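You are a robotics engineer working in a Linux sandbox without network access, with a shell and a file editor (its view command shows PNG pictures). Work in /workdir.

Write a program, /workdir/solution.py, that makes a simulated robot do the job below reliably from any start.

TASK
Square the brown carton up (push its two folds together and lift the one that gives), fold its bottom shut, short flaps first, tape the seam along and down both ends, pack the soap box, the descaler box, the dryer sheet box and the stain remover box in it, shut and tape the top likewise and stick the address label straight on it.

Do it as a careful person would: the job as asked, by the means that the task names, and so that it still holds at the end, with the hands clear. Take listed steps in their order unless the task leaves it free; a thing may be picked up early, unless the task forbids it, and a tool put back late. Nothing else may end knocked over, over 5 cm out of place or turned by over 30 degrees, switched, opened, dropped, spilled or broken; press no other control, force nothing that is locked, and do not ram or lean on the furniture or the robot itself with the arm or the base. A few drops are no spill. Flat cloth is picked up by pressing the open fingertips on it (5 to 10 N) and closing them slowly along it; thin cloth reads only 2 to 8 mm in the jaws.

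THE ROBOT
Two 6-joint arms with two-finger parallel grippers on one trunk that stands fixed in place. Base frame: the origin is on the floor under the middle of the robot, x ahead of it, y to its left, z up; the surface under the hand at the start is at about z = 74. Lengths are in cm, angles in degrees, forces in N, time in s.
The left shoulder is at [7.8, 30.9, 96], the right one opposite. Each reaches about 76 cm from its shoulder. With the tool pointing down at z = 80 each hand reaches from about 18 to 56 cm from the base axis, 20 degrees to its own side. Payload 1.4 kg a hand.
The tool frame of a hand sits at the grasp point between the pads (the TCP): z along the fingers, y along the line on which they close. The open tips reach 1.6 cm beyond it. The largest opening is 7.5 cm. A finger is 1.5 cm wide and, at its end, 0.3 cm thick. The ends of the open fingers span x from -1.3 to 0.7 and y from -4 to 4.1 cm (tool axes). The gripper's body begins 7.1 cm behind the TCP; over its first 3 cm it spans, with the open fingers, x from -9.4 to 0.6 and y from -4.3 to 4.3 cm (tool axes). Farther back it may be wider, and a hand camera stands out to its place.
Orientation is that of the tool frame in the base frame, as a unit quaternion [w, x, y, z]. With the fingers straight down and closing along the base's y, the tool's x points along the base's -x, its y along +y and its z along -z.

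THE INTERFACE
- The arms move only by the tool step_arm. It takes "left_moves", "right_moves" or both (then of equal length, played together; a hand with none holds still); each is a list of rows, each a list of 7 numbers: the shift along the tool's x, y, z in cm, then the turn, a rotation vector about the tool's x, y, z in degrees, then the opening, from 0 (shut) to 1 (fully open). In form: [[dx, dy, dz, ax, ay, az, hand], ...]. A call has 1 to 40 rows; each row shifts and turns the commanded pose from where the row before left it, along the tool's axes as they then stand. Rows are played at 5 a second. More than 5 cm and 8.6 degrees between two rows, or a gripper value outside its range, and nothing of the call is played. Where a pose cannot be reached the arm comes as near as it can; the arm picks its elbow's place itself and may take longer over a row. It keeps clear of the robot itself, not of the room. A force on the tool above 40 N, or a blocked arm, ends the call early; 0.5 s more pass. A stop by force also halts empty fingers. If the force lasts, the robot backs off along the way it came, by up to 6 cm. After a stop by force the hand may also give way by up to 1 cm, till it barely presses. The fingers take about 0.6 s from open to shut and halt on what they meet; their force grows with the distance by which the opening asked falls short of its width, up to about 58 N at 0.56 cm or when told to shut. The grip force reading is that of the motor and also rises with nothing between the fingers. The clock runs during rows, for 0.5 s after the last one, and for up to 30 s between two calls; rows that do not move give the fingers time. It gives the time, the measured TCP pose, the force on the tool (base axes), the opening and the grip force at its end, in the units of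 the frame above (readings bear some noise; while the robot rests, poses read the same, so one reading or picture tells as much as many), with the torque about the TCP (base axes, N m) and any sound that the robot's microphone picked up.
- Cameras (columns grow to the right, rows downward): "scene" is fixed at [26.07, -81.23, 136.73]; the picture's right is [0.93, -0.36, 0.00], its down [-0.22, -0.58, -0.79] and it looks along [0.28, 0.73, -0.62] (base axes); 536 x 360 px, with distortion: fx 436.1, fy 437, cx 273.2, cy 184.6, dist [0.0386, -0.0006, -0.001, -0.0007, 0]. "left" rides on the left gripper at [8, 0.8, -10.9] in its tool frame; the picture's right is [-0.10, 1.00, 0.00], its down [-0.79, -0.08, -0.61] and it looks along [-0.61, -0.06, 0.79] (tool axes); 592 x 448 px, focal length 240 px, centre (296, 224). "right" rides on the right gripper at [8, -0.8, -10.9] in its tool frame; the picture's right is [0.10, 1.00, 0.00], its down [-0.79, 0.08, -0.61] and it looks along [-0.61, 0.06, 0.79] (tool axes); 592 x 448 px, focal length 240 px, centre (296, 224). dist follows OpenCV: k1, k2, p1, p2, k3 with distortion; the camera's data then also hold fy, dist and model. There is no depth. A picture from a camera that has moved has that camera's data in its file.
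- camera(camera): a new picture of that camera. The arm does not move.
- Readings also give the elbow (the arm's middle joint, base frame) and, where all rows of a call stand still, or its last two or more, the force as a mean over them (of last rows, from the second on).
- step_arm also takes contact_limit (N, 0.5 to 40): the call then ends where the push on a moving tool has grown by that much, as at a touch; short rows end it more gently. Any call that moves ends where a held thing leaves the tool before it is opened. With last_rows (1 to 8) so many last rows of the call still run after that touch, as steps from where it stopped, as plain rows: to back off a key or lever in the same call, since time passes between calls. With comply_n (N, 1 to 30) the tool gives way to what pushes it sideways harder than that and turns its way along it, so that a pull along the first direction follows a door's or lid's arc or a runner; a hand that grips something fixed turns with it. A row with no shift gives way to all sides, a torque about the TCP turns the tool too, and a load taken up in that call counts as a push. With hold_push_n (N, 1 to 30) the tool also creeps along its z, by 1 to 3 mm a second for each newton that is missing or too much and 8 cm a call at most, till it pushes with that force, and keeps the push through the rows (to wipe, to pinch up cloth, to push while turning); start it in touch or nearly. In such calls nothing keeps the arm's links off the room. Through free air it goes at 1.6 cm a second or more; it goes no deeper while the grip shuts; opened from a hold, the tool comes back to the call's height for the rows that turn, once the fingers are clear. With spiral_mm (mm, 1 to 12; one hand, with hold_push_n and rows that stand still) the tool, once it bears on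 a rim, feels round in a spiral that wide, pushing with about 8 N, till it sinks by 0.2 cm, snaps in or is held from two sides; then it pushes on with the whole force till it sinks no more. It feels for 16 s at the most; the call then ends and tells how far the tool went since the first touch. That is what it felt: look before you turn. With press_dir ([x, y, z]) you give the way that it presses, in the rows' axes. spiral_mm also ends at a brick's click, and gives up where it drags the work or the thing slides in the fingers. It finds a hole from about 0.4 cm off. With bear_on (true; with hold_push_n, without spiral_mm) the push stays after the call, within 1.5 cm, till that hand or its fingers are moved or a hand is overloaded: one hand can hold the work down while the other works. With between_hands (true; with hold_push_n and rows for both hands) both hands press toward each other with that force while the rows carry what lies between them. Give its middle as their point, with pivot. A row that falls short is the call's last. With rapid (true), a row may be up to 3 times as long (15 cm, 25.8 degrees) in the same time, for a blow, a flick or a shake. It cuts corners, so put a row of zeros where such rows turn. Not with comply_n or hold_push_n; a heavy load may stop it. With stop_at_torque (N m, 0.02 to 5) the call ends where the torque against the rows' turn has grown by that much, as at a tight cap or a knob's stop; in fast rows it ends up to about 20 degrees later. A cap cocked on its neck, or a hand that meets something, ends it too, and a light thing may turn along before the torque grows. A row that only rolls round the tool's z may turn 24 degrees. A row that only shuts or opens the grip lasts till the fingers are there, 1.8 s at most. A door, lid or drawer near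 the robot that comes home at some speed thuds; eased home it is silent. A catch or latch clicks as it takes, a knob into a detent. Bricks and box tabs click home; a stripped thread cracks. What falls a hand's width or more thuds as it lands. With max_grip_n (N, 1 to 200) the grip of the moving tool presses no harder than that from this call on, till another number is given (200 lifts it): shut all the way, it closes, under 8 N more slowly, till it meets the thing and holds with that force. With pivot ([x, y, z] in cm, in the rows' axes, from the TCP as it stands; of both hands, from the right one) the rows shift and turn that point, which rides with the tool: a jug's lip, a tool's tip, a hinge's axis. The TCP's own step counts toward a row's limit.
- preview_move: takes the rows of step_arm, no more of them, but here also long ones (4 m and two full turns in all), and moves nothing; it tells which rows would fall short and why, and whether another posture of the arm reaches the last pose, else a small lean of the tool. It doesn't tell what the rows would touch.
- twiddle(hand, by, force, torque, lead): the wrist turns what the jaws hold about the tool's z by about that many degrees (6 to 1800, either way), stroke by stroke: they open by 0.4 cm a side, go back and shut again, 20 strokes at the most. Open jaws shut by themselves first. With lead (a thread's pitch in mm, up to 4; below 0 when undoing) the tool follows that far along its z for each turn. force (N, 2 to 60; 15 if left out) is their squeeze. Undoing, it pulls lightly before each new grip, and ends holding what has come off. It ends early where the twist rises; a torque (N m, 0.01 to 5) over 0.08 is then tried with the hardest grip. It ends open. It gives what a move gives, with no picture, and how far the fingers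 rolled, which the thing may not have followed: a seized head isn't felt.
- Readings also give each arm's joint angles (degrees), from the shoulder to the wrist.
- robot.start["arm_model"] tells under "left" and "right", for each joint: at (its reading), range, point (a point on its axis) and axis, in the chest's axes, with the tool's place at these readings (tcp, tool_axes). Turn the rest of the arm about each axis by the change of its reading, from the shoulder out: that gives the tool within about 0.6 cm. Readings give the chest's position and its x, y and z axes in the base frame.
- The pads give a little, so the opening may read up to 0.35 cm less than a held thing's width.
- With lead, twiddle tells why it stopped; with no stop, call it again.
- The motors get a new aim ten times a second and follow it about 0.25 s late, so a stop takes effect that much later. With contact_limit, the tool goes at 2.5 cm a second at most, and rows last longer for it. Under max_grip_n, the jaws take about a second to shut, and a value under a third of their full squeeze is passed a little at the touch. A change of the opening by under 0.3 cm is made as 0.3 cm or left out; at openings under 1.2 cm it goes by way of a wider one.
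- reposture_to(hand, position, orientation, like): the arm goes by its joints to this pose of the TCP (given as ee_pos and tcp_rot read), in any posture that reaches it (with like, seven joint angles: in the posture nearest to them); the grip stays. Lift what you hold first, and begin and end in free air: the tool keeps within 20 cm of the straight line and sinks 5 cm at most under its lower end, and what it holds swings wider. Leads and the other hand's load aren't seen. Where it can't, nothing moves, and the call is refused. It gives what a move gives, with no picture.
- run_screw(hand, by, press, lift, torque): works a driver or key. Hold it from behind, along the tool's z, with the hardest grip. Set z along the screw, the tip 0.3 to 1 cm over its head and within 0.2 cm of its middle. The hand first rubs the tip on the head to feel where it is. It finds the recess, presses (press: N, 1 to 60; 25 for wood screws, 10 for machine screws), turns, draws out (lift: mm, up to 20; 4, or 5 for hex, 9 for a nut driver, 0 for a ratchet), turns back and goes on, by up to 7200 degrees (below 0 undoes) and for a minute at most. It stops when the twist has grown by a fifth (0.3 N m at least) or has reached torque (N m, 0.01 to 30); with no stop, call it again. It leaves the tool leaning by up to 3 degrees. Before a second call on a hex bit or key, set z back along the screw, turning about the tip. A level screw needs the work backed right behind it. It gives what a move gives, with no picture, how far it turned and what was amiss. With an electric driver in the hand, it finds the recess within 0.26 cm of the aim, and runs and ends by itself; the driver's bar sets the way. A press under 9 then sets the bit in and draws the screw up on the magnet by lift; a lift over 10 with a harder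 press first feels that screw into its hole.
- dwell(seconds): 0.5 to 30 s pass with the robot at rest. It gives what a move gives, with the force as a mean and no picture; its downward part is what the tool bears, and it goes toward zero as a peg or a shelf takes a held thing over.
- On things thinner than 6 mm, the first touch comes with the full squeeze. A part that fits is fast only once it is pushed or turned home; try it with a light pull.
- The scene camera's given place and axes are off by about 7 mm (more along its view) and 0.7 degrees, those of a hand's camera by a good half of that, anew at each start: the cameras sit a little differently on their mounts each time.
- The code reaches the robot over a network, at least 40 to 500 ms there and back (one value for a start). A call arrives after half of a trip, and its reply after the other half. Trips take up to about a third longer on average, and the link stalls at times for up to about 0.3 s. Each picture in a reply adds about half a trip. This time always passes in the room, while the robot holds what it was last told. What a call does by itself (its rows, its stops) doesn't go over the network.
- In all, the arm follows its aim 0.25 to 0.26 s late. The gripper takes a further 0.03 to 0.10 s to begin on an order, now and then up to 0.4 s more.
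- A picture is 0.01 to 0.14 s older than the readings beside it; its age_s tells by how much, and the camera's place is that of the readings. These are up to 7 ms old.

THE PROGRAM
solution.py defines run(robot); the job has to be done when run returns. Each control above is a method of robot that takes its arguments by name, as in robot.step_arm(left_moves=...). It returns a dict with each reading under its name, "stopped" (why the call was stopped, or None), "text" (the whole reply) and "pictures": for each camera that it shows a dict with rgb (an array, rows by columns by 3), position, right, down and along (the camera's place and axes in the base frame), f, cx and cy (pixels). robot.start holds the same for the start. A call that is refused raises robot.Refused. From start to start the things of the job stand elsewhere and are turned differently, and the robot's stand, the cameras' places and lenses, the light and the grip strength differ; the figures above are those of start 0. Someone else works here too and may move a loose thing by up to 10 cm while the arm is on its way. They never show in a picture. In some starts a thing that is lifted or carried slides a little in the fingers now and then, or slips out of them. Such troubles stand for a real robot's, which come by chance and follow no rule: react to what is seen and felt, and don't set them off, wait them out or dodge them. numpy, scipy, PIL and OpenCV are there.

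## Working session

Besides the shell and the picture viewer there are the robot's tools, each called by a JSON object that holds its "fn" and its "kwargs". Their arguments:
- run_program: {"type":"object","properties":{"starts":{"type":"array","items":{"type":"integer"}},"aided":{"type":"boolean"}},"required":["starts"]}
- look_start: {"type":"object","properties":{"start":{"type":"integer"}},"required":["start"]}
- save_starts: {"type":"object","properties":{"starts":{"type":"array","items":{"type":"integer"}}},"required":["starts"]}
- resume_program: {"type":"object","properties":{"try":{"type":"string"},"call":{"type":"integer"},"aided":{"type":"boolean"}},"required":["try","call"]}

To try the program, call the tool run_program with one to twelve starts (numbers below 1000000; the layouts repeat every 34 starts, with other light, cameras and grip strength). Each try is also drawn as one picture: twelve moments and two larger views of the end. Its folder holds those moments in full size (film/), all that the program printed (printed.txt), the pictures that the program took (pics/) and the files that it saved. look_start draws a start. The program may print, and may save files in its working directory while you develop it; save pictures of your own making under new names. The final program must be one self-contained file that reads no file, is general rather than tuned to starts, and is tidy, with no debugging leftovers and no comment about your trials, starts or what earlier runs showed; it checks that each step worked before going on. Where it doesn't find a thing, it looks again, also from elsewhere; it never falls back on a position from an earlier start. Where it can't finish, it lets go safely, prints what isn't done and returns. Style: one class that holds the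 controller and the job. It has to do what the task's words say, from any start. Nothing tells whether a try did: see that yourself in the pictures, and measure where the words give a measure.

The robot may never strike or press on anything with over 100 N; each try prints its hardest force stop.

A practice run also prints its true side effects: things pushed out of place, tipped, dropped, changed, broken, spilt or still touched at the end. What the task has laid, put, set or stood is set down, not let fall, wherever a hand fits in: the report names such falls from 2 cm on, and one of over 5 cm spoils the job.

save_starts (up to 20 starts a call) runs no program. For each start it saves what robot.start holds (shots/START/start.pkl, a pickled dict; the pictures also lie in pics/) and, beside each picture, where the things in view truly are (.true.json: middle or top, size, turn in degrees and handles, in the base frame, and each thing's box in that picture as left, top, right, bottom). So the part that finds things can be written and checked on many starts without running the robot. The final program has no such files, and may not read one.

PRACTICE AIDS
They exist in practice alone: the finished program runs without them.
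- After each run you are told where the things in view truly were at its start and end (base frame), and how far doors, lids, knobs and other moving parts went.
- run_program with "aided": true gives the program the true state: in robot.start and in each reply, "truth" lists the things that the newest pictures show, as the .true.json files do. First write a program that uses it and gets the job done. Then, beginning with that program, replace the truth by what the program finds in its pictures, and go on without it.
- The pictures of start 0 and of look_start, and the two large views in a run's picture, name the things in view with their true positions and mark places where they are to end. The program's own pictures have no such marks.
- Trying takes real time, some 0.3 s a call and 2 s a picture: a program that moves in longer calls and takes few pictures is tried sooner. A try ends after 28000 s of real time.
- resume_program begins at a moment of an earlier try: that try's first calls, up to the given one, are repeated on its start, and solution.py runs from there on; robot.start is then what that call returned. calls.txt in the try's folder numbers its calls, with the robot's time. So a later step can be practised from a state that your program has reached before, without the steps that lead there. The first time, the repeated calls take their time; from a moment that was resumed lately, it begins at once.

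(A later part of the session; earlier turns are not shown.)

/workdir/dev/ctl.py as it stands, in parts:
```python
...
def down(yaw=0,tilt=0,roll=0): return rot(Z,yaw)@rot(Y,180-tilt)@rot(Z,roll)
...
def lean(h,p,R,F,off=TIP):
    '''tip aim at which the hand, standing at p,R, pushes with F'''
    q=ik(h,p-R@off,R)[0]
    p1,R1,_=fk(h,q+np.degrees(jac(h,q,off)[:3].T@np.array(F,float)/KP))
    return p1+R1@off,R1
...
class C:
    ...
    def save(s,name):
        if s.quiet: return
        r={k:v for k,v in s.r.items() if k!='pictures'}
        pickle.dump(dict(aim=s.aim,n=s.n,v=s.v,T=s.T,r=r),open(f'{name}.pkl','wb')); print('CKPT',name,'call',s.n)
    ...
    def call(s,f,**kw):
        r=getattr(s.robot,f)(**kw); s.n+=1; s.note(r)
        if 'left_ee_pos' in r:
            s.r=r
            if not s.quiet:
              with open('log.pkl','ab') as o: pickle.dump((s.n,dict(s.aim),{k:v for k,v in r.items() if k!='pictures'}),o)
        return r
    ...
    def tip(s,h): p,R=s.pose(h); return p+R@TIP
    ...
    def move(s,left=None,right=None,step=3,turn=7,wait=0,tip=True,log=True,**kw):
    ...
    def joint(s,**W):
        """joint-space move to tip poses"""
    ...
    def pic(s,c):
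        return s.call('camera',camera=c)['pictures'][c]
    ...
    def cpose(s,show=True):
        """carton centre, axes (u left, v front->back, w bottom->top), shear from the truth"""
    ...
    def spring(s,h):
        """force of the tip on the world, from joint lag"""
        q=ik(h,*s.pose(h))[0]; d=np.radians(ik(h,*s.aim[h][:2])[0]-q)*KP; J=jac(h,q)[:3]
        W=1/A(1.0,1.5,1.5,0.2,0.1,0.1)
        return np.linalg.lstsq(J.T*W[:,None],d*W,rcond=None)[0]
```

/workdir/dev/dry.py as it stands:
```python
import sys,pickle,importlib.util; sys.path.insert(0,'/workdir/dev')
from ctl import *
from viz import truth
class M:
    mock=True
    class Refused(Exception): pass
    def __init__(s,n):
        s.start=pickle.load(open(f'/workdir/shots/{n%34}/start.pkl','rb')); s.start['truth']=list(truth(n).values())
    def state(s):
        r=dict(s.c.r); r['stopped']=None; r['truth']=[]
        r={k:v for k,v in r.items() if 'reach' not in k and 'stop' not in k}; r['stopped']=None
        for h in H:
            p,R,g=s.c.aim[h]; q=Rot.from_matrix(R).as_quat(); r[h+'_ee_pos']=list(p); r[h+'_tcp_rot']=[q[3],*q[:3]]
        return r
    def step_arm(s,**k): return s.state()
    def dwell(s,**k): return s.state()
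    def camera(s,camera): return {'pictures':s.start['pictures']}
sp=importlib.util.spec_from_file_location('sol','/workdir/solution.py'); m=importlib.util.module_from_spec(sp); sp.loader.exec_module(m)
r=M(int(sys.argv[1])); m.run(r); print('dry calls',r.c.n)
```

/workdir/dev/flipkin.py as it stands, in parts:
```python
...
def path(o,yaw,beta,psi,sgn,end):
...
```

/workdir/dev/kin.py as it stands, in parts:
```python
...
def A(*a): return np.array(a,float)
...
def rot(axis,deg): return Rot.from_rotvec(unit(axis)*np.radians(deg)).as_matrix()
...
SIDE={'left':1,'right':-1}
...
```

{"fn": "run_program", "kwargs": {"starts": [3], "aided": true}}

```text
start 3: the program ran to its end; ended at 27 s after 27 calls; force stops 1, the hardest at 40 N; side effects: none; picture: runs/024_start3/film.png
truly, at the start (base frame, cm): brown carton middle [42.4, -1.5, 74.2], turned -90.0 degrees; soap box middle [29.6, 16.2, 75.6], turned 169.0 degrees; brown carton inside top [37.9, -1.5, 81.8], turned -90.0 degrees; descaler box middle [44.7, 35.2, 76.1], turned 68.0 degrees; dryer sheet box middle [46.5, 22.9, 75.8], turned 116.0 degrees; stain remover box middle [57.9, 13.4, 75.8], turned -13.0 degrees; address label middle [56.9, 25.5, 81.5], turned -90.0 degrees; brown carton back bottom flap middle [33.5, -16.5, 75.1], turned to 0.0 degrees (shut 90.0, open 0.0); brown carton front bottom flap middle [33.5, -1.5, 74.2], turned to 0.0 degrees (shut 90.0, open 0.0); brown carton left bottom flap middle [33.9, 1.5, 74.8], turned to 0.0 degrees (shut 90.0, open 0.0); brown carton right bottom flap middle [33.9, -19.5, 74.4], turned to -0.0 degrees (shut 90.0, open 0.0); brown carton back wall middle [42.4, -16.5, 75.1], turned to 178.0 degrees (shut 90.0, open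 0.0); brown carton left wall middle [42.4, 1.5, 74.8], turned to 2.0 degrees (shut 90.0, open 0.0); brown carton right wall middle [42.4, -19.5, 74.4], turned to 2.0 degrees (shut 90.0, open 0.0); brown carton back top flap middle [51.3, -16.5, 75.1], turned to 0.0 degrees (shut 90.0, open 0.0); brown carton front top flap middle [51.3, -1.5, 74.2], turned to 0.0 degrees (shut 90.0, open 0.0)
truly, at the end (base frame, cm): brown carton middle [42.4, -1.4, 74.2], turned -90.0 degrees; soap box middle [29.6, 16.2, 75.6], turned 169.0 degrees; brown carton inside top [37.9, -1.4, 81.8], turned -90.0 degrees; descaler box middle [44.7, 35.2, 76.1], turned 68.0 degrees; dryer sheet box middle [46.5, 22.9, 75.8], turned 116.0 degrees; stain remover box middle [57.9, 13.4, 75.8], turned -13.0 degrees; address label middle [56.9, 25.5, 81.5], turned -90.0 degrees; brown carton left wall middle [42.4, 1.6, 74.8], turned to 2.0 degrees (shut 90.0, open 0.0); brown carton right wall middle [42.3, -19.4, 74.4], turned to 2.0 degrees (shut 90.0, open 0.0); brown carton back wall middle [42.3, -16.4, 75.1], turned to 178.0 degrees (shut 90.0, open 0.0); brown carton right bottom flap middle [33.8, -19.4, 74.4], turned to 0.0 degrees (shut 90.0, open 0.0); brown carton left bottom flap middle [33.9, 1.6, 74.8], turned to 0.0 degrees (shut 90.0, open 0.0); brown carton back bottom flap middle [33.4, -16.4, 75.1], turned to 0.0 degrees (shut 90.0, open 0.0); brown carton left top flap middle [50.9, 1.6, 74.8], turned to 0.0 degrees (shut 90.0, open 0.0); brown carton front bottom flap middle [33.5, -1.4, 74.2], turned to 0.0 degrees (shut 90.0, open 0.0); brown carton right top flap middle [50.8, -19.4, 74.4], turned to 0.0 degrees (shut 90.0, open 0.0)
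truly, parts that move: brown carton back bottom flap turns from 90 (shut) to 0 (open) degrees: 0 at the start, 0 to 0 on the way, 0 at the end; brown carton front bottom flap turns from 90 (shut) to 0 (open) degrees: 0 at the start, 0 to 0 on the way, 0 at the end; brown carton left bottom flap turns from 90 (shut) to 0 (open) degrees: 0 at the start, 0 to 0 on the way, 0 at the end; brown carton right bottom flap turns from 90 (shut) to 0 (open) degrees: -0 at the start, -0 to -0 on the way, 0 at the end; brown carton back wall turns from 90 (shut) to 0 (open) degrees: 178 at the start, 178 to 178 on the way, 178 at the end; brown carton left wall turns from 90 (shut) to 0 (open) degrees: 2 at the start, 2 to 2 on the way, 2 at the end; brown carton right wall turns from 90 (shut) to 0 (open) degrees: 2 at the start, 2 to 2 on the way, 2 at the end; brown carton back top flap turns from 90 (shut) to 0 (open) degrees: 0 at the start, 0 to 0 on the way, 0 at the end
#1 R tip[ 34.1 -31.1  80.1] e[ 0.1 -0.1  0.1] 0d F[0. 1. 0.] g0.00 L tip[40.2  4.  80.1] e[ 0.2 -0.   0.1] 0d F[-2.  1.  0.] g0.00
#2 R tip[ 34.2 -31.1  74.6] e[ 0.2 -0.1  0.3] 0d F[-0. -0.  1.] g0.00
   {'stopped in row 2 (right hand)': 'the force on the tool passed its limit at 40 N (the readings are from after the stop); the commanded pose is now the measured one'}
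  STOP stopped in row 2 (right hand): the force on the tool passed its limit at 40 N (the readings are from after the stop); the commanded pose is now the measured one
#3 R tip[ 33.6 -31.1  74.1] e[0. 0. 0.] 0d F[-0.  1.  1.] g0.00
   spring [0. 0. 0.] [42.4, -1.5, 74.2] -90.0
#5 R tip[ 33.5 -31.   73.9] e[-0.2 -0.   1.1] 0d F[-2.  0. 10.] g0.00
   spring [  1.3   0.  -11.1] [42.4, -1.5, 74.2] -90.0
#7 R tip[ 33.6 -30.9  73.9] e[-1.4 -0.   1.1] 3d F[-4. -0. 12.] g0.00
   spring [  2.3  -0.  -11.8] [42.4, -1.5, 74.2] -90.0
#9 R tip[ 33.6 -30.9  73.8] e[-3.2 -0.   1.3] 7d F[-4.  0. 12.] g0.00
   spring [  3.5   0.1 -12. ] [42.4, -1.5, 74.2] -90.0
#11 R tip[ 37.7 -31.1  79.7] e[-0.3 -0.1 -0.3] 1d F[-0.  0. -1.] g0.00
#12 R tip[ 39.8 -20.   80.1] e[-0.2 -0.   0.1] 1d F[-1. -1. -0.] g0.00
#13 L tip[41.9 -0.1 75.8] e[-0.1 -0.1  0.4] 1d F[-1.  2.  0.] g0.00 R tip[ 39.9 -19.9  75.6] e[-0.1  0.1  0.2] 1d F[0. 0. 1.] g0.00
#14 R tip[ 39.5 -20.   75. ] e[1.4 0.5 1.6] 3d F[ 0. -0.  9.] g0.00
   spring [ 0.1 -0.4 -9.4] [42.5, -1.6, 74.5] -91.0
#16 L tip[41.8 -0.  76.5] e[-0.2 -0.  -0.5] 1d F[-0.  0. -1.] g0.00 R tip[ 39.6 -20.2  74.9] e[0.1 0.4 1.7] 1d F[-3. -0. 12.] g0.00
   spring [  1.1  -0.1 -10.5] [42.5, -1.6, 74.5] -91.0
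#18 L tip[41.8 -0.  76.6] e[-0.2 -0.  -0.4] 1d F[ 1. -0. -0.] g0.00 R tip[ 39.6 -20.2  74.8] e[-1.2  0.3  1.8] 2d F[-3.  2. 11.] g0.00
   spring [  2.4  -0.3 -11.4] [42.5, -1.6, 74.5] -91.0
#20 L tip[41.1  0.8 74.7] e[ 3.9 -3.3  6.8] 10d F[-0. -1. 24.] g0.00
#21 R tip[ 39.6 -19.9  75.1] e[-1.2 -0.7  2.1] 3d F[-4. -2. 13.] g0.00
   spring [  2.5   0.8 -13. ] [42.5, -1.5, 74.2] -90.0
#23 R tip[ 39.6 -19.7  75.1] e[-1.2 -1.9  2.2] 4d F[-3. -5. 13.] g0.00
   spring [  2.4   2.6 -13.2] [42.5, -1.5, 74.2] -90.0
#25 R tip[ 39.6 -19.6  75.1] e[-1.3 -3.5  2.2] 8d F[-3. -8. 12.] g0.00
   spring [  1.8   5.5 -12.9] [42.5, -1.5, 74.2] -90.0
#27 L tip[42.3  0.  81.7] e[ 0.3  0.  -0.3] 0d F[ 1. -2.  1.] g0.00 R tip[ 41.8 -19.8  81.4] e[-0.2  0.2 -0.6] 1d F[ 2.  1. -0.] g0.00
```

```bash
cd /workdir
ls runs/023_start3/film; sed -n 60,76p runs/023_start3/calls.txt; head -12 runs/023_start3/printed.txt | cut -c1-220
```

```text
00_109s.png
01_117s.png
02_117s.png
03_123s.png
04_131s.png
05_138s.png
06_138s.png
07_146s.png
08_154s.png
09_155s.png
10_155s.png
11_155s.png
60 130.8 s step_arm
61 134.2 s step_arm
62 135.2 s step_arm
63 136.8 s step_arm
64 138.2 s step_arm
65 139.4 s step_arm
66 142.7 s step_arm
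67 143.7 s step_arm
68 145.8 s step_arm
69 147.2 s step_arm
70 148.4 s step_arm
71 149.8 s step_arm
72 151.0 s step_arm
73 152.2 s step_arm
74 153.6 s step_arm
75 155.2 s step_arm
76 155.3 s camera
   carton c[50.1 -0.  88.3] yaw -3 u_z 0 w_el -45 shear -8 n11 bB:-1 bt:0 fB:0 lB:1 lt:1 rB:-0 rt:-0
#61 R tip[45.5 -0.9 96.6] e[ 0.   0.1 -0. ] 0d F[-2. -1. -1.] g0.29
   carton c[38.5  0.3 87.3] yaw -1 u_z -1 w_el -86 shear -11 n11 bB:-2 bt:0 fB:0 lB:1 lt:1 rB:-0 rt:-0
#62 R tip[45.7 -0.8 95.4] e[0.2 0.2 0.3] 1d F[2. 1. 3.] g0.29
#63 R tip[45.5 -0.9 95. ] e[-0.   0.1 -0.1] 0d F[1. 0. 1.] g3.79
#64 R tip[ 45.5  -0.8 100.3] e[ 0.1  0.2 -0.3] 1d F[1. 0. 1.] g3.79
   carton c[38.4  0.5 86.6] yaw -1 u_z -0 w_el -90 shear -10 n11 bB:1 bt:0 fB:0 lB:1 lt:1 rB:-0 rt:-0
CKPT a call 64
#65 R tip[ 44.2  -7.6 101.7] e[-0.  -0.  -0.3] 0d F[3. 3. 2.] g3.79
#66 L tip[ 38.7  14.9 102. ] e[ 0.2  0.4 -0. ] 0d F[-2.  1. -2.] g0.00 R tip[ 38.3 -13.3 101.9] e[ 0.1  0.2 -0.1] 0d F[-2.  0. -1.] g0.00
#67 L tip[38.8 13.3 96.8] e[ 0.2 -0.1  0.1] 0d F[1. 0. 2.] g0.00 R tip[ 38.4 -12.3  96.6] e[ 0.2  0.1 -0.1] 0d F[ 2. -1.  1.] g0.00
   carton c[38.4  0.5 86.6] yaw -1 u_z -0 w_el -90 shear -10 n11 bB:1 bt:0 fB:0 lB:1 lt:1 rB:-0 rt:-0
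```

View /workdir/runs/023_start3/film.png

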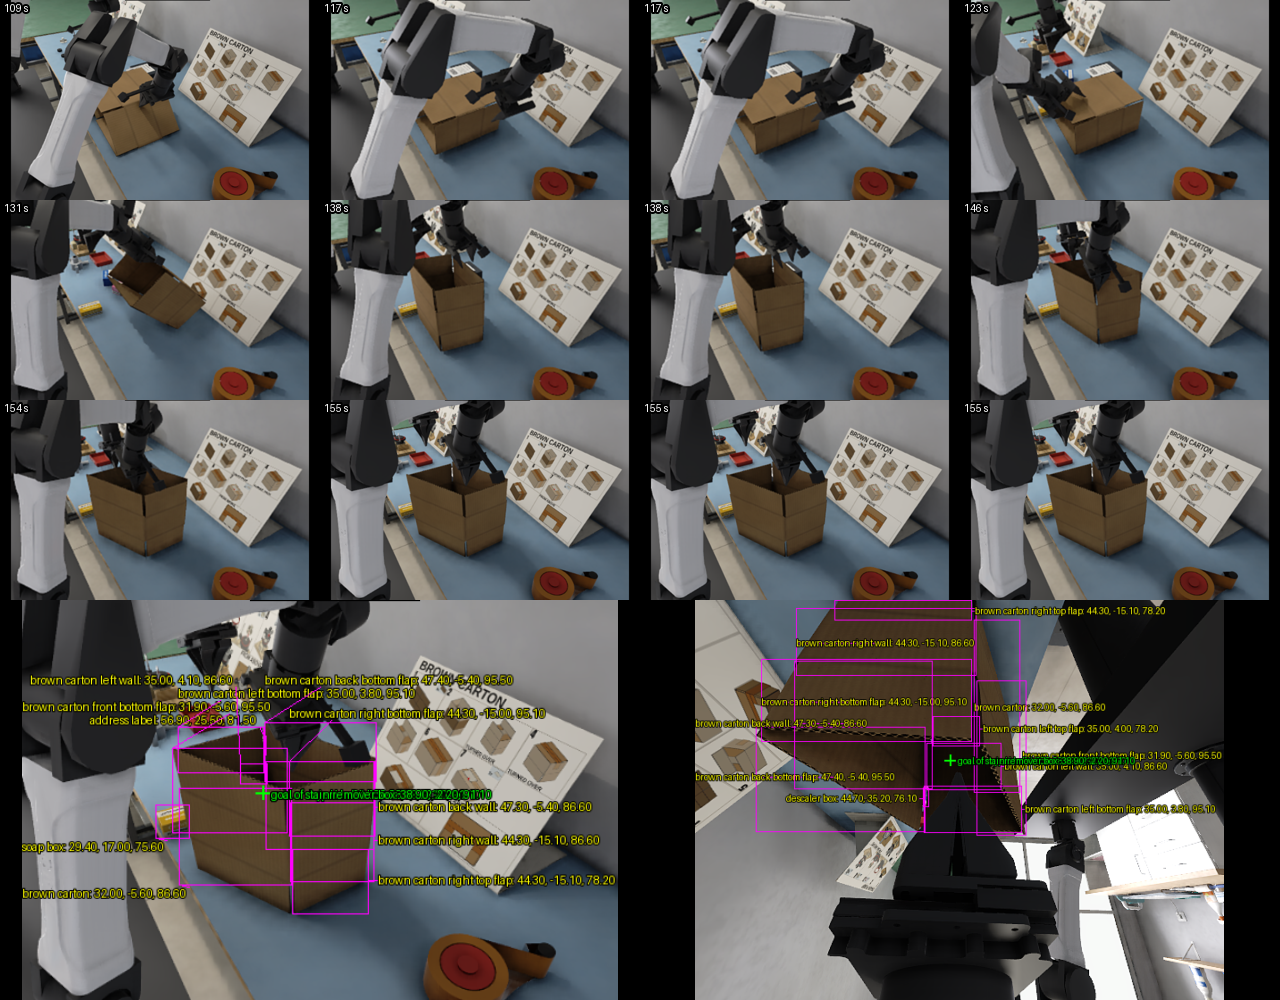

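```bash
cd /workdir; cat > solution.py <<'E'
import sys; sys.path.insert(0,'/workdir/dev')
from ctl import *
def run(robot):
    c=C(robot); c.quiet0=c.quiet
    for name,R,p in (('swing30',rot(X,30)@down(0,10),A(42,-21,0)),('swing55',rot(X,55)@down(0,10),A(42,-21,0)),('fwd40',down(30,40),A(42,-21,0)),('xflank',down(20,45,110),A(42,-21,0)),('flap',down(20,10),A(33,-21,0)),('flap55',rot(X,50)@down(0,0),A(33,-21,0))):
        c.joint(right=(p+A(0,0,82),R,0))
        c.move(right=(p+A(0,0,75.4),R),step=1.5,log=False)
        c.move(right=lean('right',p+A(0,0,75.3),R,(0,0,-8)),step=0.3,turn=0.7,wait=1,log=False)
        p0=c.tip('right'); o=f'{name} {p0}'
        for f in (1,2,3,4.5,6):
            c.move(right=lean('right',p0,R,(0,f,-8)),step=0.4,turn=1,wait=2,log=False)
            o+=f' | {(c.tip("right")-p0)[1]:.1f} F{c.spring("right")[1:]}'
            if (c.tip("right")-p0)[1]>2.5: break
        c.move(right=(c.tip('right')+A(0,0,1),R),step=1,log=False); c.move(right=(p+A(0,0,84),R),log=False)
        c.pic('scene'); print(o,c.T['brown carton']['centre'])
E
python dev/dry.py 3 | grep '!!'
```

```text
  !! 15 right trunk 14.5 table -1.9
  !! 16 right trunk 15.0 table -1.9
  !! 17 right trunk 14.9 table -1.9
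  !! 18 right trunk 14.8 table -1.8
  !! 19 right trunk 14.6 table -1.8
  !! 20 right trunk 14.0 table -1.2
  !! 26 right trunk 7.3 table 0.2
  !! 27 right trunk 7.3 table 0.2
  !! 28 right trunk 7.4 table 0.2
  !! 29 right trunk 7.4 table 0.1
  !! 30 right trunk 7.4 table 0.1
  !! 31 right trunk 4.4 table -0.1
  !! 37 right trunk 1.4 table -2.6
  !! 38 right trunk 1.4 table -2.6
  !! 39 right trunk 1.4 table -2.6
  !! 40 right trunk 1.4 table -2.6
  !! 41 right trunk 1.4 table -2.6
  !! 42 right margin -6.0 [  4.6  64.5 165.6 -94.  -10.8  99. ]
  !! 42 right trunk -2.4 table -2.6
  !! 43 right trunk -1.0 table -0.3
  !! 59 right trunk 8.3 table -0.1
  !! 60 right trunk 9.3 table -0.1
  !! 61 right trunk 9.2 table -0.0
  !! 62 right trunk 9.1 table 0.0
  !! 63 right trunk 8.9 table 0.1
```

{"fn": "run_program", "kwargs": {"starts": [3], "aided": true}}

```text
start 3: the program ran to its end; ended at 103 s after 66 calls; force stops 0; side effects: none; picture: runs/025_start3/film.png
truly, at the start (base frame, cm): brown carton middle [42.4, -1.5, 74.2], turned -90.0 degrees; soap box middle [29.6, 16.2, 75.6], turned 169.0 degrees; brown carton inside top [37.9, -1.5, 81.8], turned -90.0 degrees; descaler box middle [44.7, 35.2, 76.1], turned 68.0 degrees; dryer sheet box middle [46.5, 22.9, 75.8], turned 116.0 degrees; stain remover box middle [57.9, 13.4, 75.8], turned -13.0 degrees; address label middle [56.9, 25.5, 81.5], turned -90.0 degrees; brown carton back bottom flap middle [33.5, -16.5, 75.1], turned to 0.0 degrees (shut 90.0, open 0.0); brown carton front bottom flap middle [33.5, -1.5, 74.2], turned to 0.0 degrees (shut 90.0, open 0.0); brown carton left bottom flap middle [33.9, 1.5, 74.8], turned to 0.0 degrees (shut 90.0, open 0.0); brown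 carton right bottom flap middle [33.9, -19.5, 74.4], turned to -0.0 degrees (shut 90.0, open 0.0); brown carton back wall middle [42.4, -16.5, 75.1], turned to 178.0 degrees (shut 90.0, open 0.0); brown carton left wall middle [42.4, 1.5, 74.8], turned to 2.0 degrees (shut 90.0, open 0.0); brown carton right wall middle [42.4, -19.5, 74.4], turned to 2.0 degrees (shut 90.0, open 0.0); brown carton back top flap middle [51.3, -16.5, 75.1], turned to 0.0 degrees (shut 90.0, open 0.0); brown carton front top flap middle [51.3, -1.5, 74.2], turned to 0.0 degrees (shut 90.0, open 0.0)
truly, at the end (base frame, cm): brown carton middle [44.0, 1.4, 74.2], turned -100.0 degrees; soap box middle [29.7, 16.6, 75.6], turned 174.0 degrees; brown carton inside top [39.6, 2.2, 81.8], turned -100.0 degrees; descaler box middle [44.7, 35.2, 76.1], turned 68.0 degrees; dryer sheet box middle [46.5, 22.9, 75.8], turned 116.0 degrees; stain remover box middle [57.9, 13.4, 75.8], turned -13.0 degrees; address label middle [56.9, 25.5, 81.5], turned -90.0 degrees; brown carton right bottom flap middle [32.4, -14.8, 74.4], turned to 0.0 degrees (shut 90.0, open 0.0); brown carton back bottom flap middle [32.6, -11.8, 75.1], turned to 0.4 degrees (shut 90.0, open 0.0); brown carton right wall middle [40.8, -16.4, 74.4], turned to 2.0 degrees (shut 90.0, open 0.0); brown carton back wall middle [41.3, -13.4, 75.1], turned to 178.0 degrees (shut 90.0, open 0.0); brown carton right top flap middle [49.2, -17.9, 74.4], turned to 0.0 degrees (shut 90.0, open 0.0); brown carton back top flap middle [50.1, -15.0, 75.1], turned to 0.0 degrees (shut 90.0, open 0.0); red tape gun middle [47.3, -41.1, 76.9], turned 10.0 degrees; brown carton front bottom flap middle [35.3, 2.9, 74.2], turned to 0.1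 degrees (shut 90.0, open 0.0); brown carton left bottom flap middle [36.2, 5.8, 74.8], turned to 0.0 degrees (shut 90.0, open 0.0)
truly, parts that move: brown carton back bottom flap turns from 90 (shut) to 0 (open) degrees: 0 at the start, 0 to 0.4 on the way, 0.4 at the end; brown carton front bottom flap turns from 90 (shut) to 0 (open) degrees: 0 at the start, 0 to 0.1 on the way, 0.1 at the end; brown carton left bottom flap turns from 90 (shut) to 0 (open) degrees: 0 at the start, 0 to 0 on the way, 0 at the end; brown carton right bottom flap turns from 90 (shut) to 0 (open) degrees: -0 at the start, -0 to -0 on the way, 0 at the end; brown carton back wall turns from 90 (shut) to 0 (open) degrees: 178 at the start, 178 to 178 on the way, 178 at the end; brown carton left wall turns from 90 (shut) to 0 (open) degrees: 2 at the start, 2 to 2 on the way, 2 at the end; brown carton right wall turns from 90 (shut) to 0 (open) degrees: 2 at the start, 2 to 2 on the way, 2 at the end; brown carton back top flap turns from 90 (shut) to 0 (open) degrees: 0 at the start, 0 to 0 on the way, 0 at the end
#1 R tip[ 42.2 -21.   82.5] e[0.2 0.  0.5] 1d F[ 1. -0.  1.] g0.00
swing30 [ 41.9 -21.2  74.9] | 0.0 F[ 1.1 -7.3] | 0.1 F[ 1.9 -7.4] | 0.2 F[ 2.5 -7.3] | 0.4 F[ 3.7 -7.2] | 0.9 F[ 3.4 -6.3] [42.4, -0.9, 74.2]
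#12 R tip[ 42.  -21.1  82.1] e[-0.  -0.1  0.1] 0d F[0. 1. 1.] g0.00
swing55 [ 41.9 -21.3  74.9] | 0.1 F[ 0.6 -7.4] | 0.2 F[ 1.1 -7.4] | 0.2 F[ 2.  -7.3] | 0.3 F[ 3.4 -7.4] | 0.5 F[ 4.  -7.1] [42.5, -0.9, 74.2]
#23 R tip[ 41.9 -21.   81.8] e[-0.1 -0.  -0.2] 1d F[ 2.  1. -0.] g0.00
fwd40 [ 42.1 -21.1  75.4] | 0.1 F[ 0.8 -7.4] | 0.2 F[ 1.5 -7.2] | 0.3 F[ 2.4 -7.5] | 0.3 F[ 3.7 -7.5] | 1.2 F[ 3.7 -6.8] [42.6, 0.1, 74.2]
#34 R tip[ 42.1 -20.9  82. ] e[0.1 0.1 0. ] 0d F[-0.  0.  1.] g0.00
  !! 37 right trunk 5.0 table 0.4
  !! 38 right trunk 5.0 table 0.4
  !! 39 right trunk 5.0 table 0.4
  !! 40 right trunk 5.0 table 0.4
  !! 41 right trunk 5.0 table 0.4
xflank [ 41.4 -21.1  74.8] | 0.2 F[ 0.3 -6.9] | 0.2 F[ 1.2 -7. ] | 0.3 F[ 2.  -7.2] | 0.5 F[ 2.7 -6.4] | 1.1 F[ 2.4 -5.7] [42.9, 0.8, 74.2]
#45 R tip[ 33.  -20.9  82.1] e[-0.   0.1  0.1] 1d F[-2. -2. -0.] g0.00
flap [ 32.5 -21.1  74.9] | 0.1 F[ 0.8 -7.4] | 0.1 F[ 1.7 -7.4] | 0.2 F[ 2.6 -7.4] | 0.2 F[ 4.1 -7.5] | 1.3 F[ 3.5 -6.9] [44.0, 1.4, 74.2]
#56 R tip[ 32.9 -20.9  82. ] e[-0.1  0.1  0. ] 0d F[ 2. -1.  1.] g0.00
flap55 [ 33.1 -21.4  74.7] | 0.0 F[ 0.4 -7.2] | 0.1 F[ 1.1 -7.1] | 0.1 F[ 2.  -7.2] | 0.3 F[ 2.8 -7. ] | 0.6 F[ 2.4 -6.1] [44.0, 1.4, 74.2]
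```

```bash
cd /workdir; cat > solution.py <<'E'
import sys; sys.path.insert(0,'/workdir/dev')
from ctl import *
def run(robot):
    c=C(robot,'/workdir/runs/023_start3/a.pkl')
    o1,Rc,sh=c.cpose()
    yaw=np.degrees(np.arctan2(Rc[1,0],Rc[0,0])); o=A(o1[0],o1[1],0)
    def hands(yl,ys,z,g):
        return {h:(o+rot(Z,yl)@A(s*10.65,0,z),rot(Z,ys-90)@down(0,15),g) for h,s in SIDE.items()}
    def seq(W,**k): c.move(**{h:[w[h][:3] for w in W] for h in H},**k); return c.cpose()
    c.move(right=(A(43,-10,102),None))
    c.joint(**hands(yaw,yaw+sh,101,0.6))
    seq([hands(yaw,yaw+sh,95.5,0.6)],wait=1); seq([hands(yaw,yaw+sh,95.5,0)],wait=3)
    seq([hands(90-s/2,90+s/2,96.3,0) for s in (0,10,20,30,38)],step=1.5,wait=2)
    seq([hands(90-s/2,90+s/2,96.3,0) for s in (30,20,10,0)]+[hands(90,90,95.3,0)],step=1.5,wait=2)
    seq([hands(90,90,95.3,0.5)],wait=3)
    o1,Rc,sh=seq([hands(90,90,101,0.5)]); c.save('a')
    o=A(38,0,0); F=rot(Z,90)
    if not c.quiet: F=rot(Z,np.degrees(np.arctan2(Rc[1,0],Rc[0,0]))); o=A(o1[0],o1[1],0)
    P=lambda x,y,z:o+F@A(x,y,z)
    RR={'left':F@down(180,42),'right':F@down(0,42)}
    M={h:30 for h in H}
    def fold(a,r=5.8,off=0.7,k=1):
        W={}; a=np.radians(a)
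        for h,s in SIDE.items():
            p=P(s*(10.65-r*np.sin(a)+off*np.cos(a)),0,91.3+r*np.cos(a)+off*np.sin(a)); n=F@A(-s*np.cos(a),0,-np.sin(a))
            W[h]=(*lean(h,p,RR[h],n*k*M[h]/r),0,p,n)
        return W
    c.joint(left=(P(14,0,102),RR['left'],0),right=(P(-14,0,102),RR['right'],0))
    seq([fold(-10,k=0)])
    for ss in ((0,10,20),(30,40),(50,60),(70,80,90),(100,110),(120,)):
        W=[fold(s,k=min(s/20,1)) for s in ss]
        seq(W,step=1.5,wait=1)
        for h in H: M[h]+=np.dot(W[-1][h][3]-c.tip(h),W[-1][h][4])*8
        if not c.quiet: print('   M',A(*M.values()))
    c.move(left=(P(7,0,96),RR['left']),right=(P(-7,0,96),RR['right'])); c.cpose()
    c.move(left=(P(14,0,102),RR['left']),right=(P(-14,0,102),RR['right']))
    c.pic('scene'); c.cpose(); c.save('b')
E
python dev/dry.py 3
```

```text
dry calls 83
```

{"fn": "resume_program", "kwargs": {"try": "023_start3", "call": 64, "aided": true}}

```text
start 3: the program ran to its end; ended at 169 s after 19 calls; force stops 0; side effects: none; picture: runs/026_start3/film.png
truly, at the start (base frame, cm): brown carton middle [42.4, -1.5, 74.2], turned -90.0 degrees; soap box middle [29.6, 16.2, 75.6], turned 169.0 degrees; brown carton inside top [37.9, -1.5, 81.8], turned -90.0 degrees; descaler box middle [44.7, 35.2, 76.1], turned 68.0 degrees; dryer sheet box middle [46.5, 22.9, 75.8], turned 116.0 degrees; stain remover box middle [57.9, 13.4, 75.8], turned -13.0 degrees; address label middle [56.9, 25.5, 81.5], turned -90.0 degrees; brown carton back bottom flap middle [33.5, -16.5, 75.1], turned to 0.0 degrees (shut 90.0, open 0.0); brown carton front bottom flap middle [33.5, -1.5, 74.2], turned to 0.0 degrees (shut 90.0, open 0.0); brown carton left bottom flap middle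 [33.9, 1.5, 74.8], turned to 0.0 degrees (shut 90.0, open 0.0); brown carton right bottom flap middle [33.9, -19.5, 74.4], turned to -0.0 degrees (shut 90.0, open 0.0); brown carton back wall middle [42.4, -16.5, 75.1], turned to 178.0 degrees (shut 90.0, open 0.0); brown carton left wall middle [42.4, 1.5, 74.8], turned to 2.0 degrees (shut 90.0, open 0.0); brown carton right wall middle [42.4, -19.5, 74.4], turned to 2.0 degrees (shut 90.0, open 0.0); brown carton back top flap middle [51.3, -16.5, 75.1], turned to 0.0 degrees (shut 90.0, open 0.0); brown carton front top flap middle [51.3, -1.5, 74.2], turned to 0.0 degrees (shut 90.0, open 0.0)
truly, at the end (base frame, cm): brown carton middle [30.6, 1.1, 86.6], turned -91.0 degrees; soap box middle [29.4, 17.0, 75.6], turned 176.0 degrees; descaler box middle [44.7, 35.2, 76.1], turned 68.0 degrees; dryer sheet box middle [46.5, 22.9, 75.8], turned 116.0 degrees; stain remover box middle [58.2, 14.2, 75.8], turned -23.0 degrees; address label middle [56.9, 25.5, 81.5], turned -90.0 degrees; brown carton right bottom flap middle [38.3, -6.4, 92.7], turned to 68.2 degrees (shut 90.0, open 0.0); brown carton left bottom flap middle [38.2, 7.8, 92.6], turned to 70.2 degrees (shut 90.0, open 0.0); brown carton left wall middle [38.4, 11.4, 86.6], turned to 87.7 degrees (shut 90.0, open 0.0); brown carton right wall middle [38.2, -10.0, 86.6], turned to 87.7 degrees (shut 90.0, open 0.0); brown carton back bottom flap middle [45.9, 0.3, 95.5], turned to 0.6 degrees (shut 90.0, open 0.0); brown carton front bottom flap middle [30.6, 1.1, 95.5], turned to 0.3 degrees (shut 90.0, open 0.0); brown carton back wall middle [46.0, 0.3, 86.6], turned to 92.3 degrees (shut 90.0, open 0.0); brown carton left top flap middle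 [38.4, 11.3, 78.2], turned to 1.3 degrees (shut 90.0, open 0.0); brown carton right top flap middle [38.2, -10.0, 78.2], turned to -0.0 degrees (shut 90.0, open 0.0); brown carton front top flap middle [30.7, 1.1, 77.8], turned to 1.1 degrees (shut 90.0, open 0.0)
truly, parts that move: brown carton back bottom flap turns from 90 (shut) to 0 (open) degrees: 0 at the start, -1.5 to 2.8 on the way, 0.6 at the end; brown carton front bottom flap turns from 90 (shut) to 0 (open) degrees: 0 at the start, 0 to 0.3 on the way, 0.3 at the end; brown carton left bottom flap turns from 90 (shut) to 0 (open) degrees: 0 at the start, 0 to 135.4 on the way, 70.2 at the end; brown carton right bottom flap turns from 90 (shut) to 0 (open) degrees: -0 at the start, -0.5 to 131.9 on the way, 68.2 at the end; brown carton back wall turns from 90 (shut) to 0 (open) degrees: 178 at the start, 57.5 to 178 on the way, 92.3 at the end; brown carton left wall turns from 90 (shut) to 0 (open) degrees: 2 at the start, 2 to 122.5 on the way, 87.7 at the end; brown carton right wall turns from 90 (shut) to 0 (open) degrees: 2 at the start, 2 to 122.5 on the way, 87.7 at the end; brown carton back top flap turns from 90 (shut) to 0 (open) degrees: 0 at the start, 0 to 0 on the way, 0 at the end
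.1 0. ] 0d F[-2.  2. -2.] g3.77 R tip[ 38.4 -10.  100.9] e[-0.   0.1 -0.1] 0d F[-3. -1. -1.] g3.77
   carton c[38.3  0.6 86.6] yaw -1 u_z -0 w_el -90 shear -0 n10 bB:1 fB:0 lB:1 lt:1 rB:-0 rt:-0
CKPT a call 72
#73 L tip[ 38.6  14.8 101.8] e[ 0.1  0.2 -0.2] 1d F[ 2. -0.  0.] g0.00 R tip[ 38.1 -13.4 102. ] e[ 0.  0. -0.] 0d F[0. 1. 1.] g0.00
#74 L tip[38.5 13.2 97.1] e[0.1 0.2 0.2] 0d F[-2. -0. -0.] g0.00 R tip[ 38.1 -11.6  96.8] e[-0.   0.1 -0.1] 0d F[ 1. -1.  1.] g0.00
   carton c[38.3  0.6 86.6] yaw -1 u_z -0 w_el -90 shear -0 n10 bB:1 fB:0 lB:1 lt:1 rB:-0 rt:-0
#75 L tip[38.3  9.8 97.1] e[ 0.2  1.5 -0.2] 3d F[-2.  4.  0.] g0.00 R tip[37.8 -8.4 97.1] e[-0.1 -1.4 -0.1] 3d F[ 0. -4.  2.] g0.00
   carton c[38.3  0.7 86.6] yaw -1 u_z -0 w_el -90 shear -2 n10 bB:1 fB:0 lB:17 lt:1 rB:15 rt:-0
   M [29.3 28.4]
#76 L tip[38.5  8.7 96.2] e[0.5 1.5 0.5] 3d F[1. 4. 4.] g0.00 R tip[37.8 -7.4 96. ] e[ 0.1 -1.5  0.3] 3d F[ 0. -4.  3.] g0.00
   carton c[38.3  0.7 86.6] yaw -1 u_z -0 w_el -90 shear -2 n10 bB:1 fB:0 lB:32 lt:1 rB:29 rt:-0
   M [32.8 31.1]
#77 L tip[38.4  7.1 94.8] e[0.8 0.7 1.3] 2d F[-0.  2.  5.] g0.00 R tip[37.9 -5.8 94.7] e[ 0.4 -0.6  1.1] 2d F[-0. -3.  5.] g0.00
   carton c[38.3  0.7 86.6] yaw -1 u_z 0 w_el -90 shear -2 n10 bB:1 fB:0 lB:56 lt:1 rB:51 rt:-0
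   M [34.6 32.1]
#78 L tip[38.2  6.3 91.4] e[ 1.  -0.6  1.7] 4d F[-2. -0.  4.] g0.00 R tip[38.1 -4.8 91.7] e[1.  0.7 1.9] 5d F[0. 0. 5.] g0.00
   carton c[38.3  0.7 86.6] yaw -1 u_z 0 w_el -90 shear -2 n10 bB:1 fB:0 lB:104 lt:1 rB:97 rt:-0
   M [30.2 30. ]
#79 L tip[38.1  6.4 89.5] e[ 0.8 -1.1  1.6] 5d F[ 0. -3.  3.] g0.00 R tip[37.9 -4.9 89.6] e[0.9 1.4 1.8] 5d F[-0.  2.  3.] g0.00
   carton c[38.3  0.7 86.6] yaw -1 u_z 0 w_el -90 shear -2 n10 bB:1 fB:0 lB:126 lt:1 rB:123 rt:-0
   M [24.2 25.3]
#80 L tip[38.1  6.6 88.5] e[ 0.6 -1.1  1.2] 4d F[ 0. -2.  2.] g0.00 R tip[37.9 -5.  88.6] e[0.7 1.5 1.5] 5d F[0. 2. 3.] g0.00
   carton c[38.3  0.7 86.6] yaw -1 u_z 0 w_el -90 shear -2 n10 bB:1 fB:0 lB:135 lt:1 rB:132 rt:-0
   M [18.1 21.1]
#81 L tip[38.2  8.  95.8] e[-0.1  0.4 -0.2] 0d F[-3.  0. -1.] g0.00 R tip[38.1 -6.2 95.6] e[-0.   0.2 -0.4] 1d F[-2. -0. -1.] g0.00
   carton c[38.3  0.7 86.6] yaw -1 u_z 0 w_el -90 shear -2 n10 bB:1 fB:0 lB:70 lt:1 rB:68 rt:-0
#82 L tip[ 38.4  15.  101.6] e[-0.   0.4 -0.4] 1d F[-2. -0. -2.] g0.00 R tip[ 38.1 -13.1 101.6] e[ 0.1  0.3 -0.4] 1d F[-1.  1. -2.] g0.00
   carton c[38.3  0.7 86.6] yaw -1 u_z 0 w_el -90 shear -2 n10 bB:1 fB:0 lB:70 lt:1 rB:68 rt:-0
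CKPT b call 83
```

```bash
cd /workdir
cat > solution.py <<'E'
import sys; sys.path.insert(0,'/workdir/dev')
from ctl import *
def run(robot):
    c=C(robot,'/workdir/runs/026_start3/b.pkl')
    o1,Rc,sh=c.cpose()
    def seq(W,**k): c.move(**{h:[w[h][:3] for w in W] for h in H},**k); return c.cpose()
    yaw=np.degrees(np.arctan2(Rc[1,0],Rc[0,0])); o=A(o1[0],o1[1],0)
    g=lambda o,yaw,z,gr:(o+rot(Z,yaw)@A(0,-7.65,z),rot(Z,yaw)@down(0,25),gr)
    c.move(left=(A(36,26,101),down(-30,25),0),right=(A(42,-10,103),down(90,35),0.6))
    c.move(right=[g(o,yaw,101,0.6),g(o,yaw,95.5,0.6)],wait=1); c.move(right=(None,None,0),wait=3)
    o2=A(43,-3,0); y2=27
    c.move(right=[g(o,yaw,97,0),g(o2,y2,97,0),g(o2,y2,95.4,0)],step=1.5,turn=5,wait=1); c.cpose()
    c.move(right=(None,None,0.5),wait=3); c.move(right=g(o2,y2,101,0.5)); o1,Rc,sh=c.cpose(); c.save('a')
    o=o2; F=rot(Z,y2)
    if not c.quiet: F=rot(Z,np.degrees(np.arctan2(Rc[1,0],Rc[0,0]))); o=A(o1[0],o1[1],0)
    P=lambda x,y,z:o+F@A(x,y,z)
    RR={'left':F@rot(X,-35)@down(0,10),'right':F@rot(X,35)@down(0,15)}
    M={h:42 for h in H}
    def fold(a,r=5.5,off=0.7,k=1):
        W={}; a=np.radians(a)
        for h,s in SIDE.items():
            p=P(0,s*(7.5-r*np.sin(a)+off*np.cos(a)),91.6+r*np.cos(a)+off*np.sin(a)); n=F@A(0,-s*np.cos(a),-np.sin(a))
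            W[h]=(*lean(h,p,RR[h],n*k*M[h]/r),0,p,n)
        return W
    c.joint(left=(P(0,11,102),RR['left'],0),right=(P(0,-11,102),RR['right'],0))
    seq([fold(-10,k=0)])
    for ss in ((0,10,20),(30,40),(50,60),(70,80),(90,),(100,)):
        W=[fold(s,k=min(s/20,1)) for s in ss]
        seq(W,step=1.5,wait=1)
        for h in H: M[h]+=np.dot(W[-1][h][3]-c.tip(h),W[-1][h][4])*8
        if not c.quiet: print('   M',A(*M.values()))
    c.pic('scene')
    back=[fold(s,k=k) for s,k in((80,0.5),(60,0.1),(40,0),(20,0))]
    seq(back,wait=1)
    seq([fold(s,k=k) for s,k in((50,0.2),(70,0.6),(90,1),(100,1))],step=1.5); c.call('dwell',seconds=15); c.cpose()
    seq(back,wait=1)
    c.move(left=(P(0,12,102),RR['left']),right=(P(0,-12,102),RR['right']))
    c.pic('scene'); c.cpose(); c.call('dwell',seconds=15); c.pic('scene'); c.cpose(); c.save('b')
E
python dev/dry.py 3
```

```text
  !! 85 right margin -21.0 [ 33.7  55.4  13.8  96.1 -20.4 -53.1]
  !! 87 right margin -0.8 [ 33.7  54.   24.2  87.1 -20.4 -53.1]
  !! 90 right margin -15.9 [  9.   57.   13.8 103.9 -37.4 -11.4]
  !! 91 right margin -0.1 [ 10.1  47.   38.7  88.1 -37.3 -10. ]
  !! 103 right margin -23.0 [  7.8  57.2  13.8 104.5 -37.5 -12.9]
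dry calls 106
```

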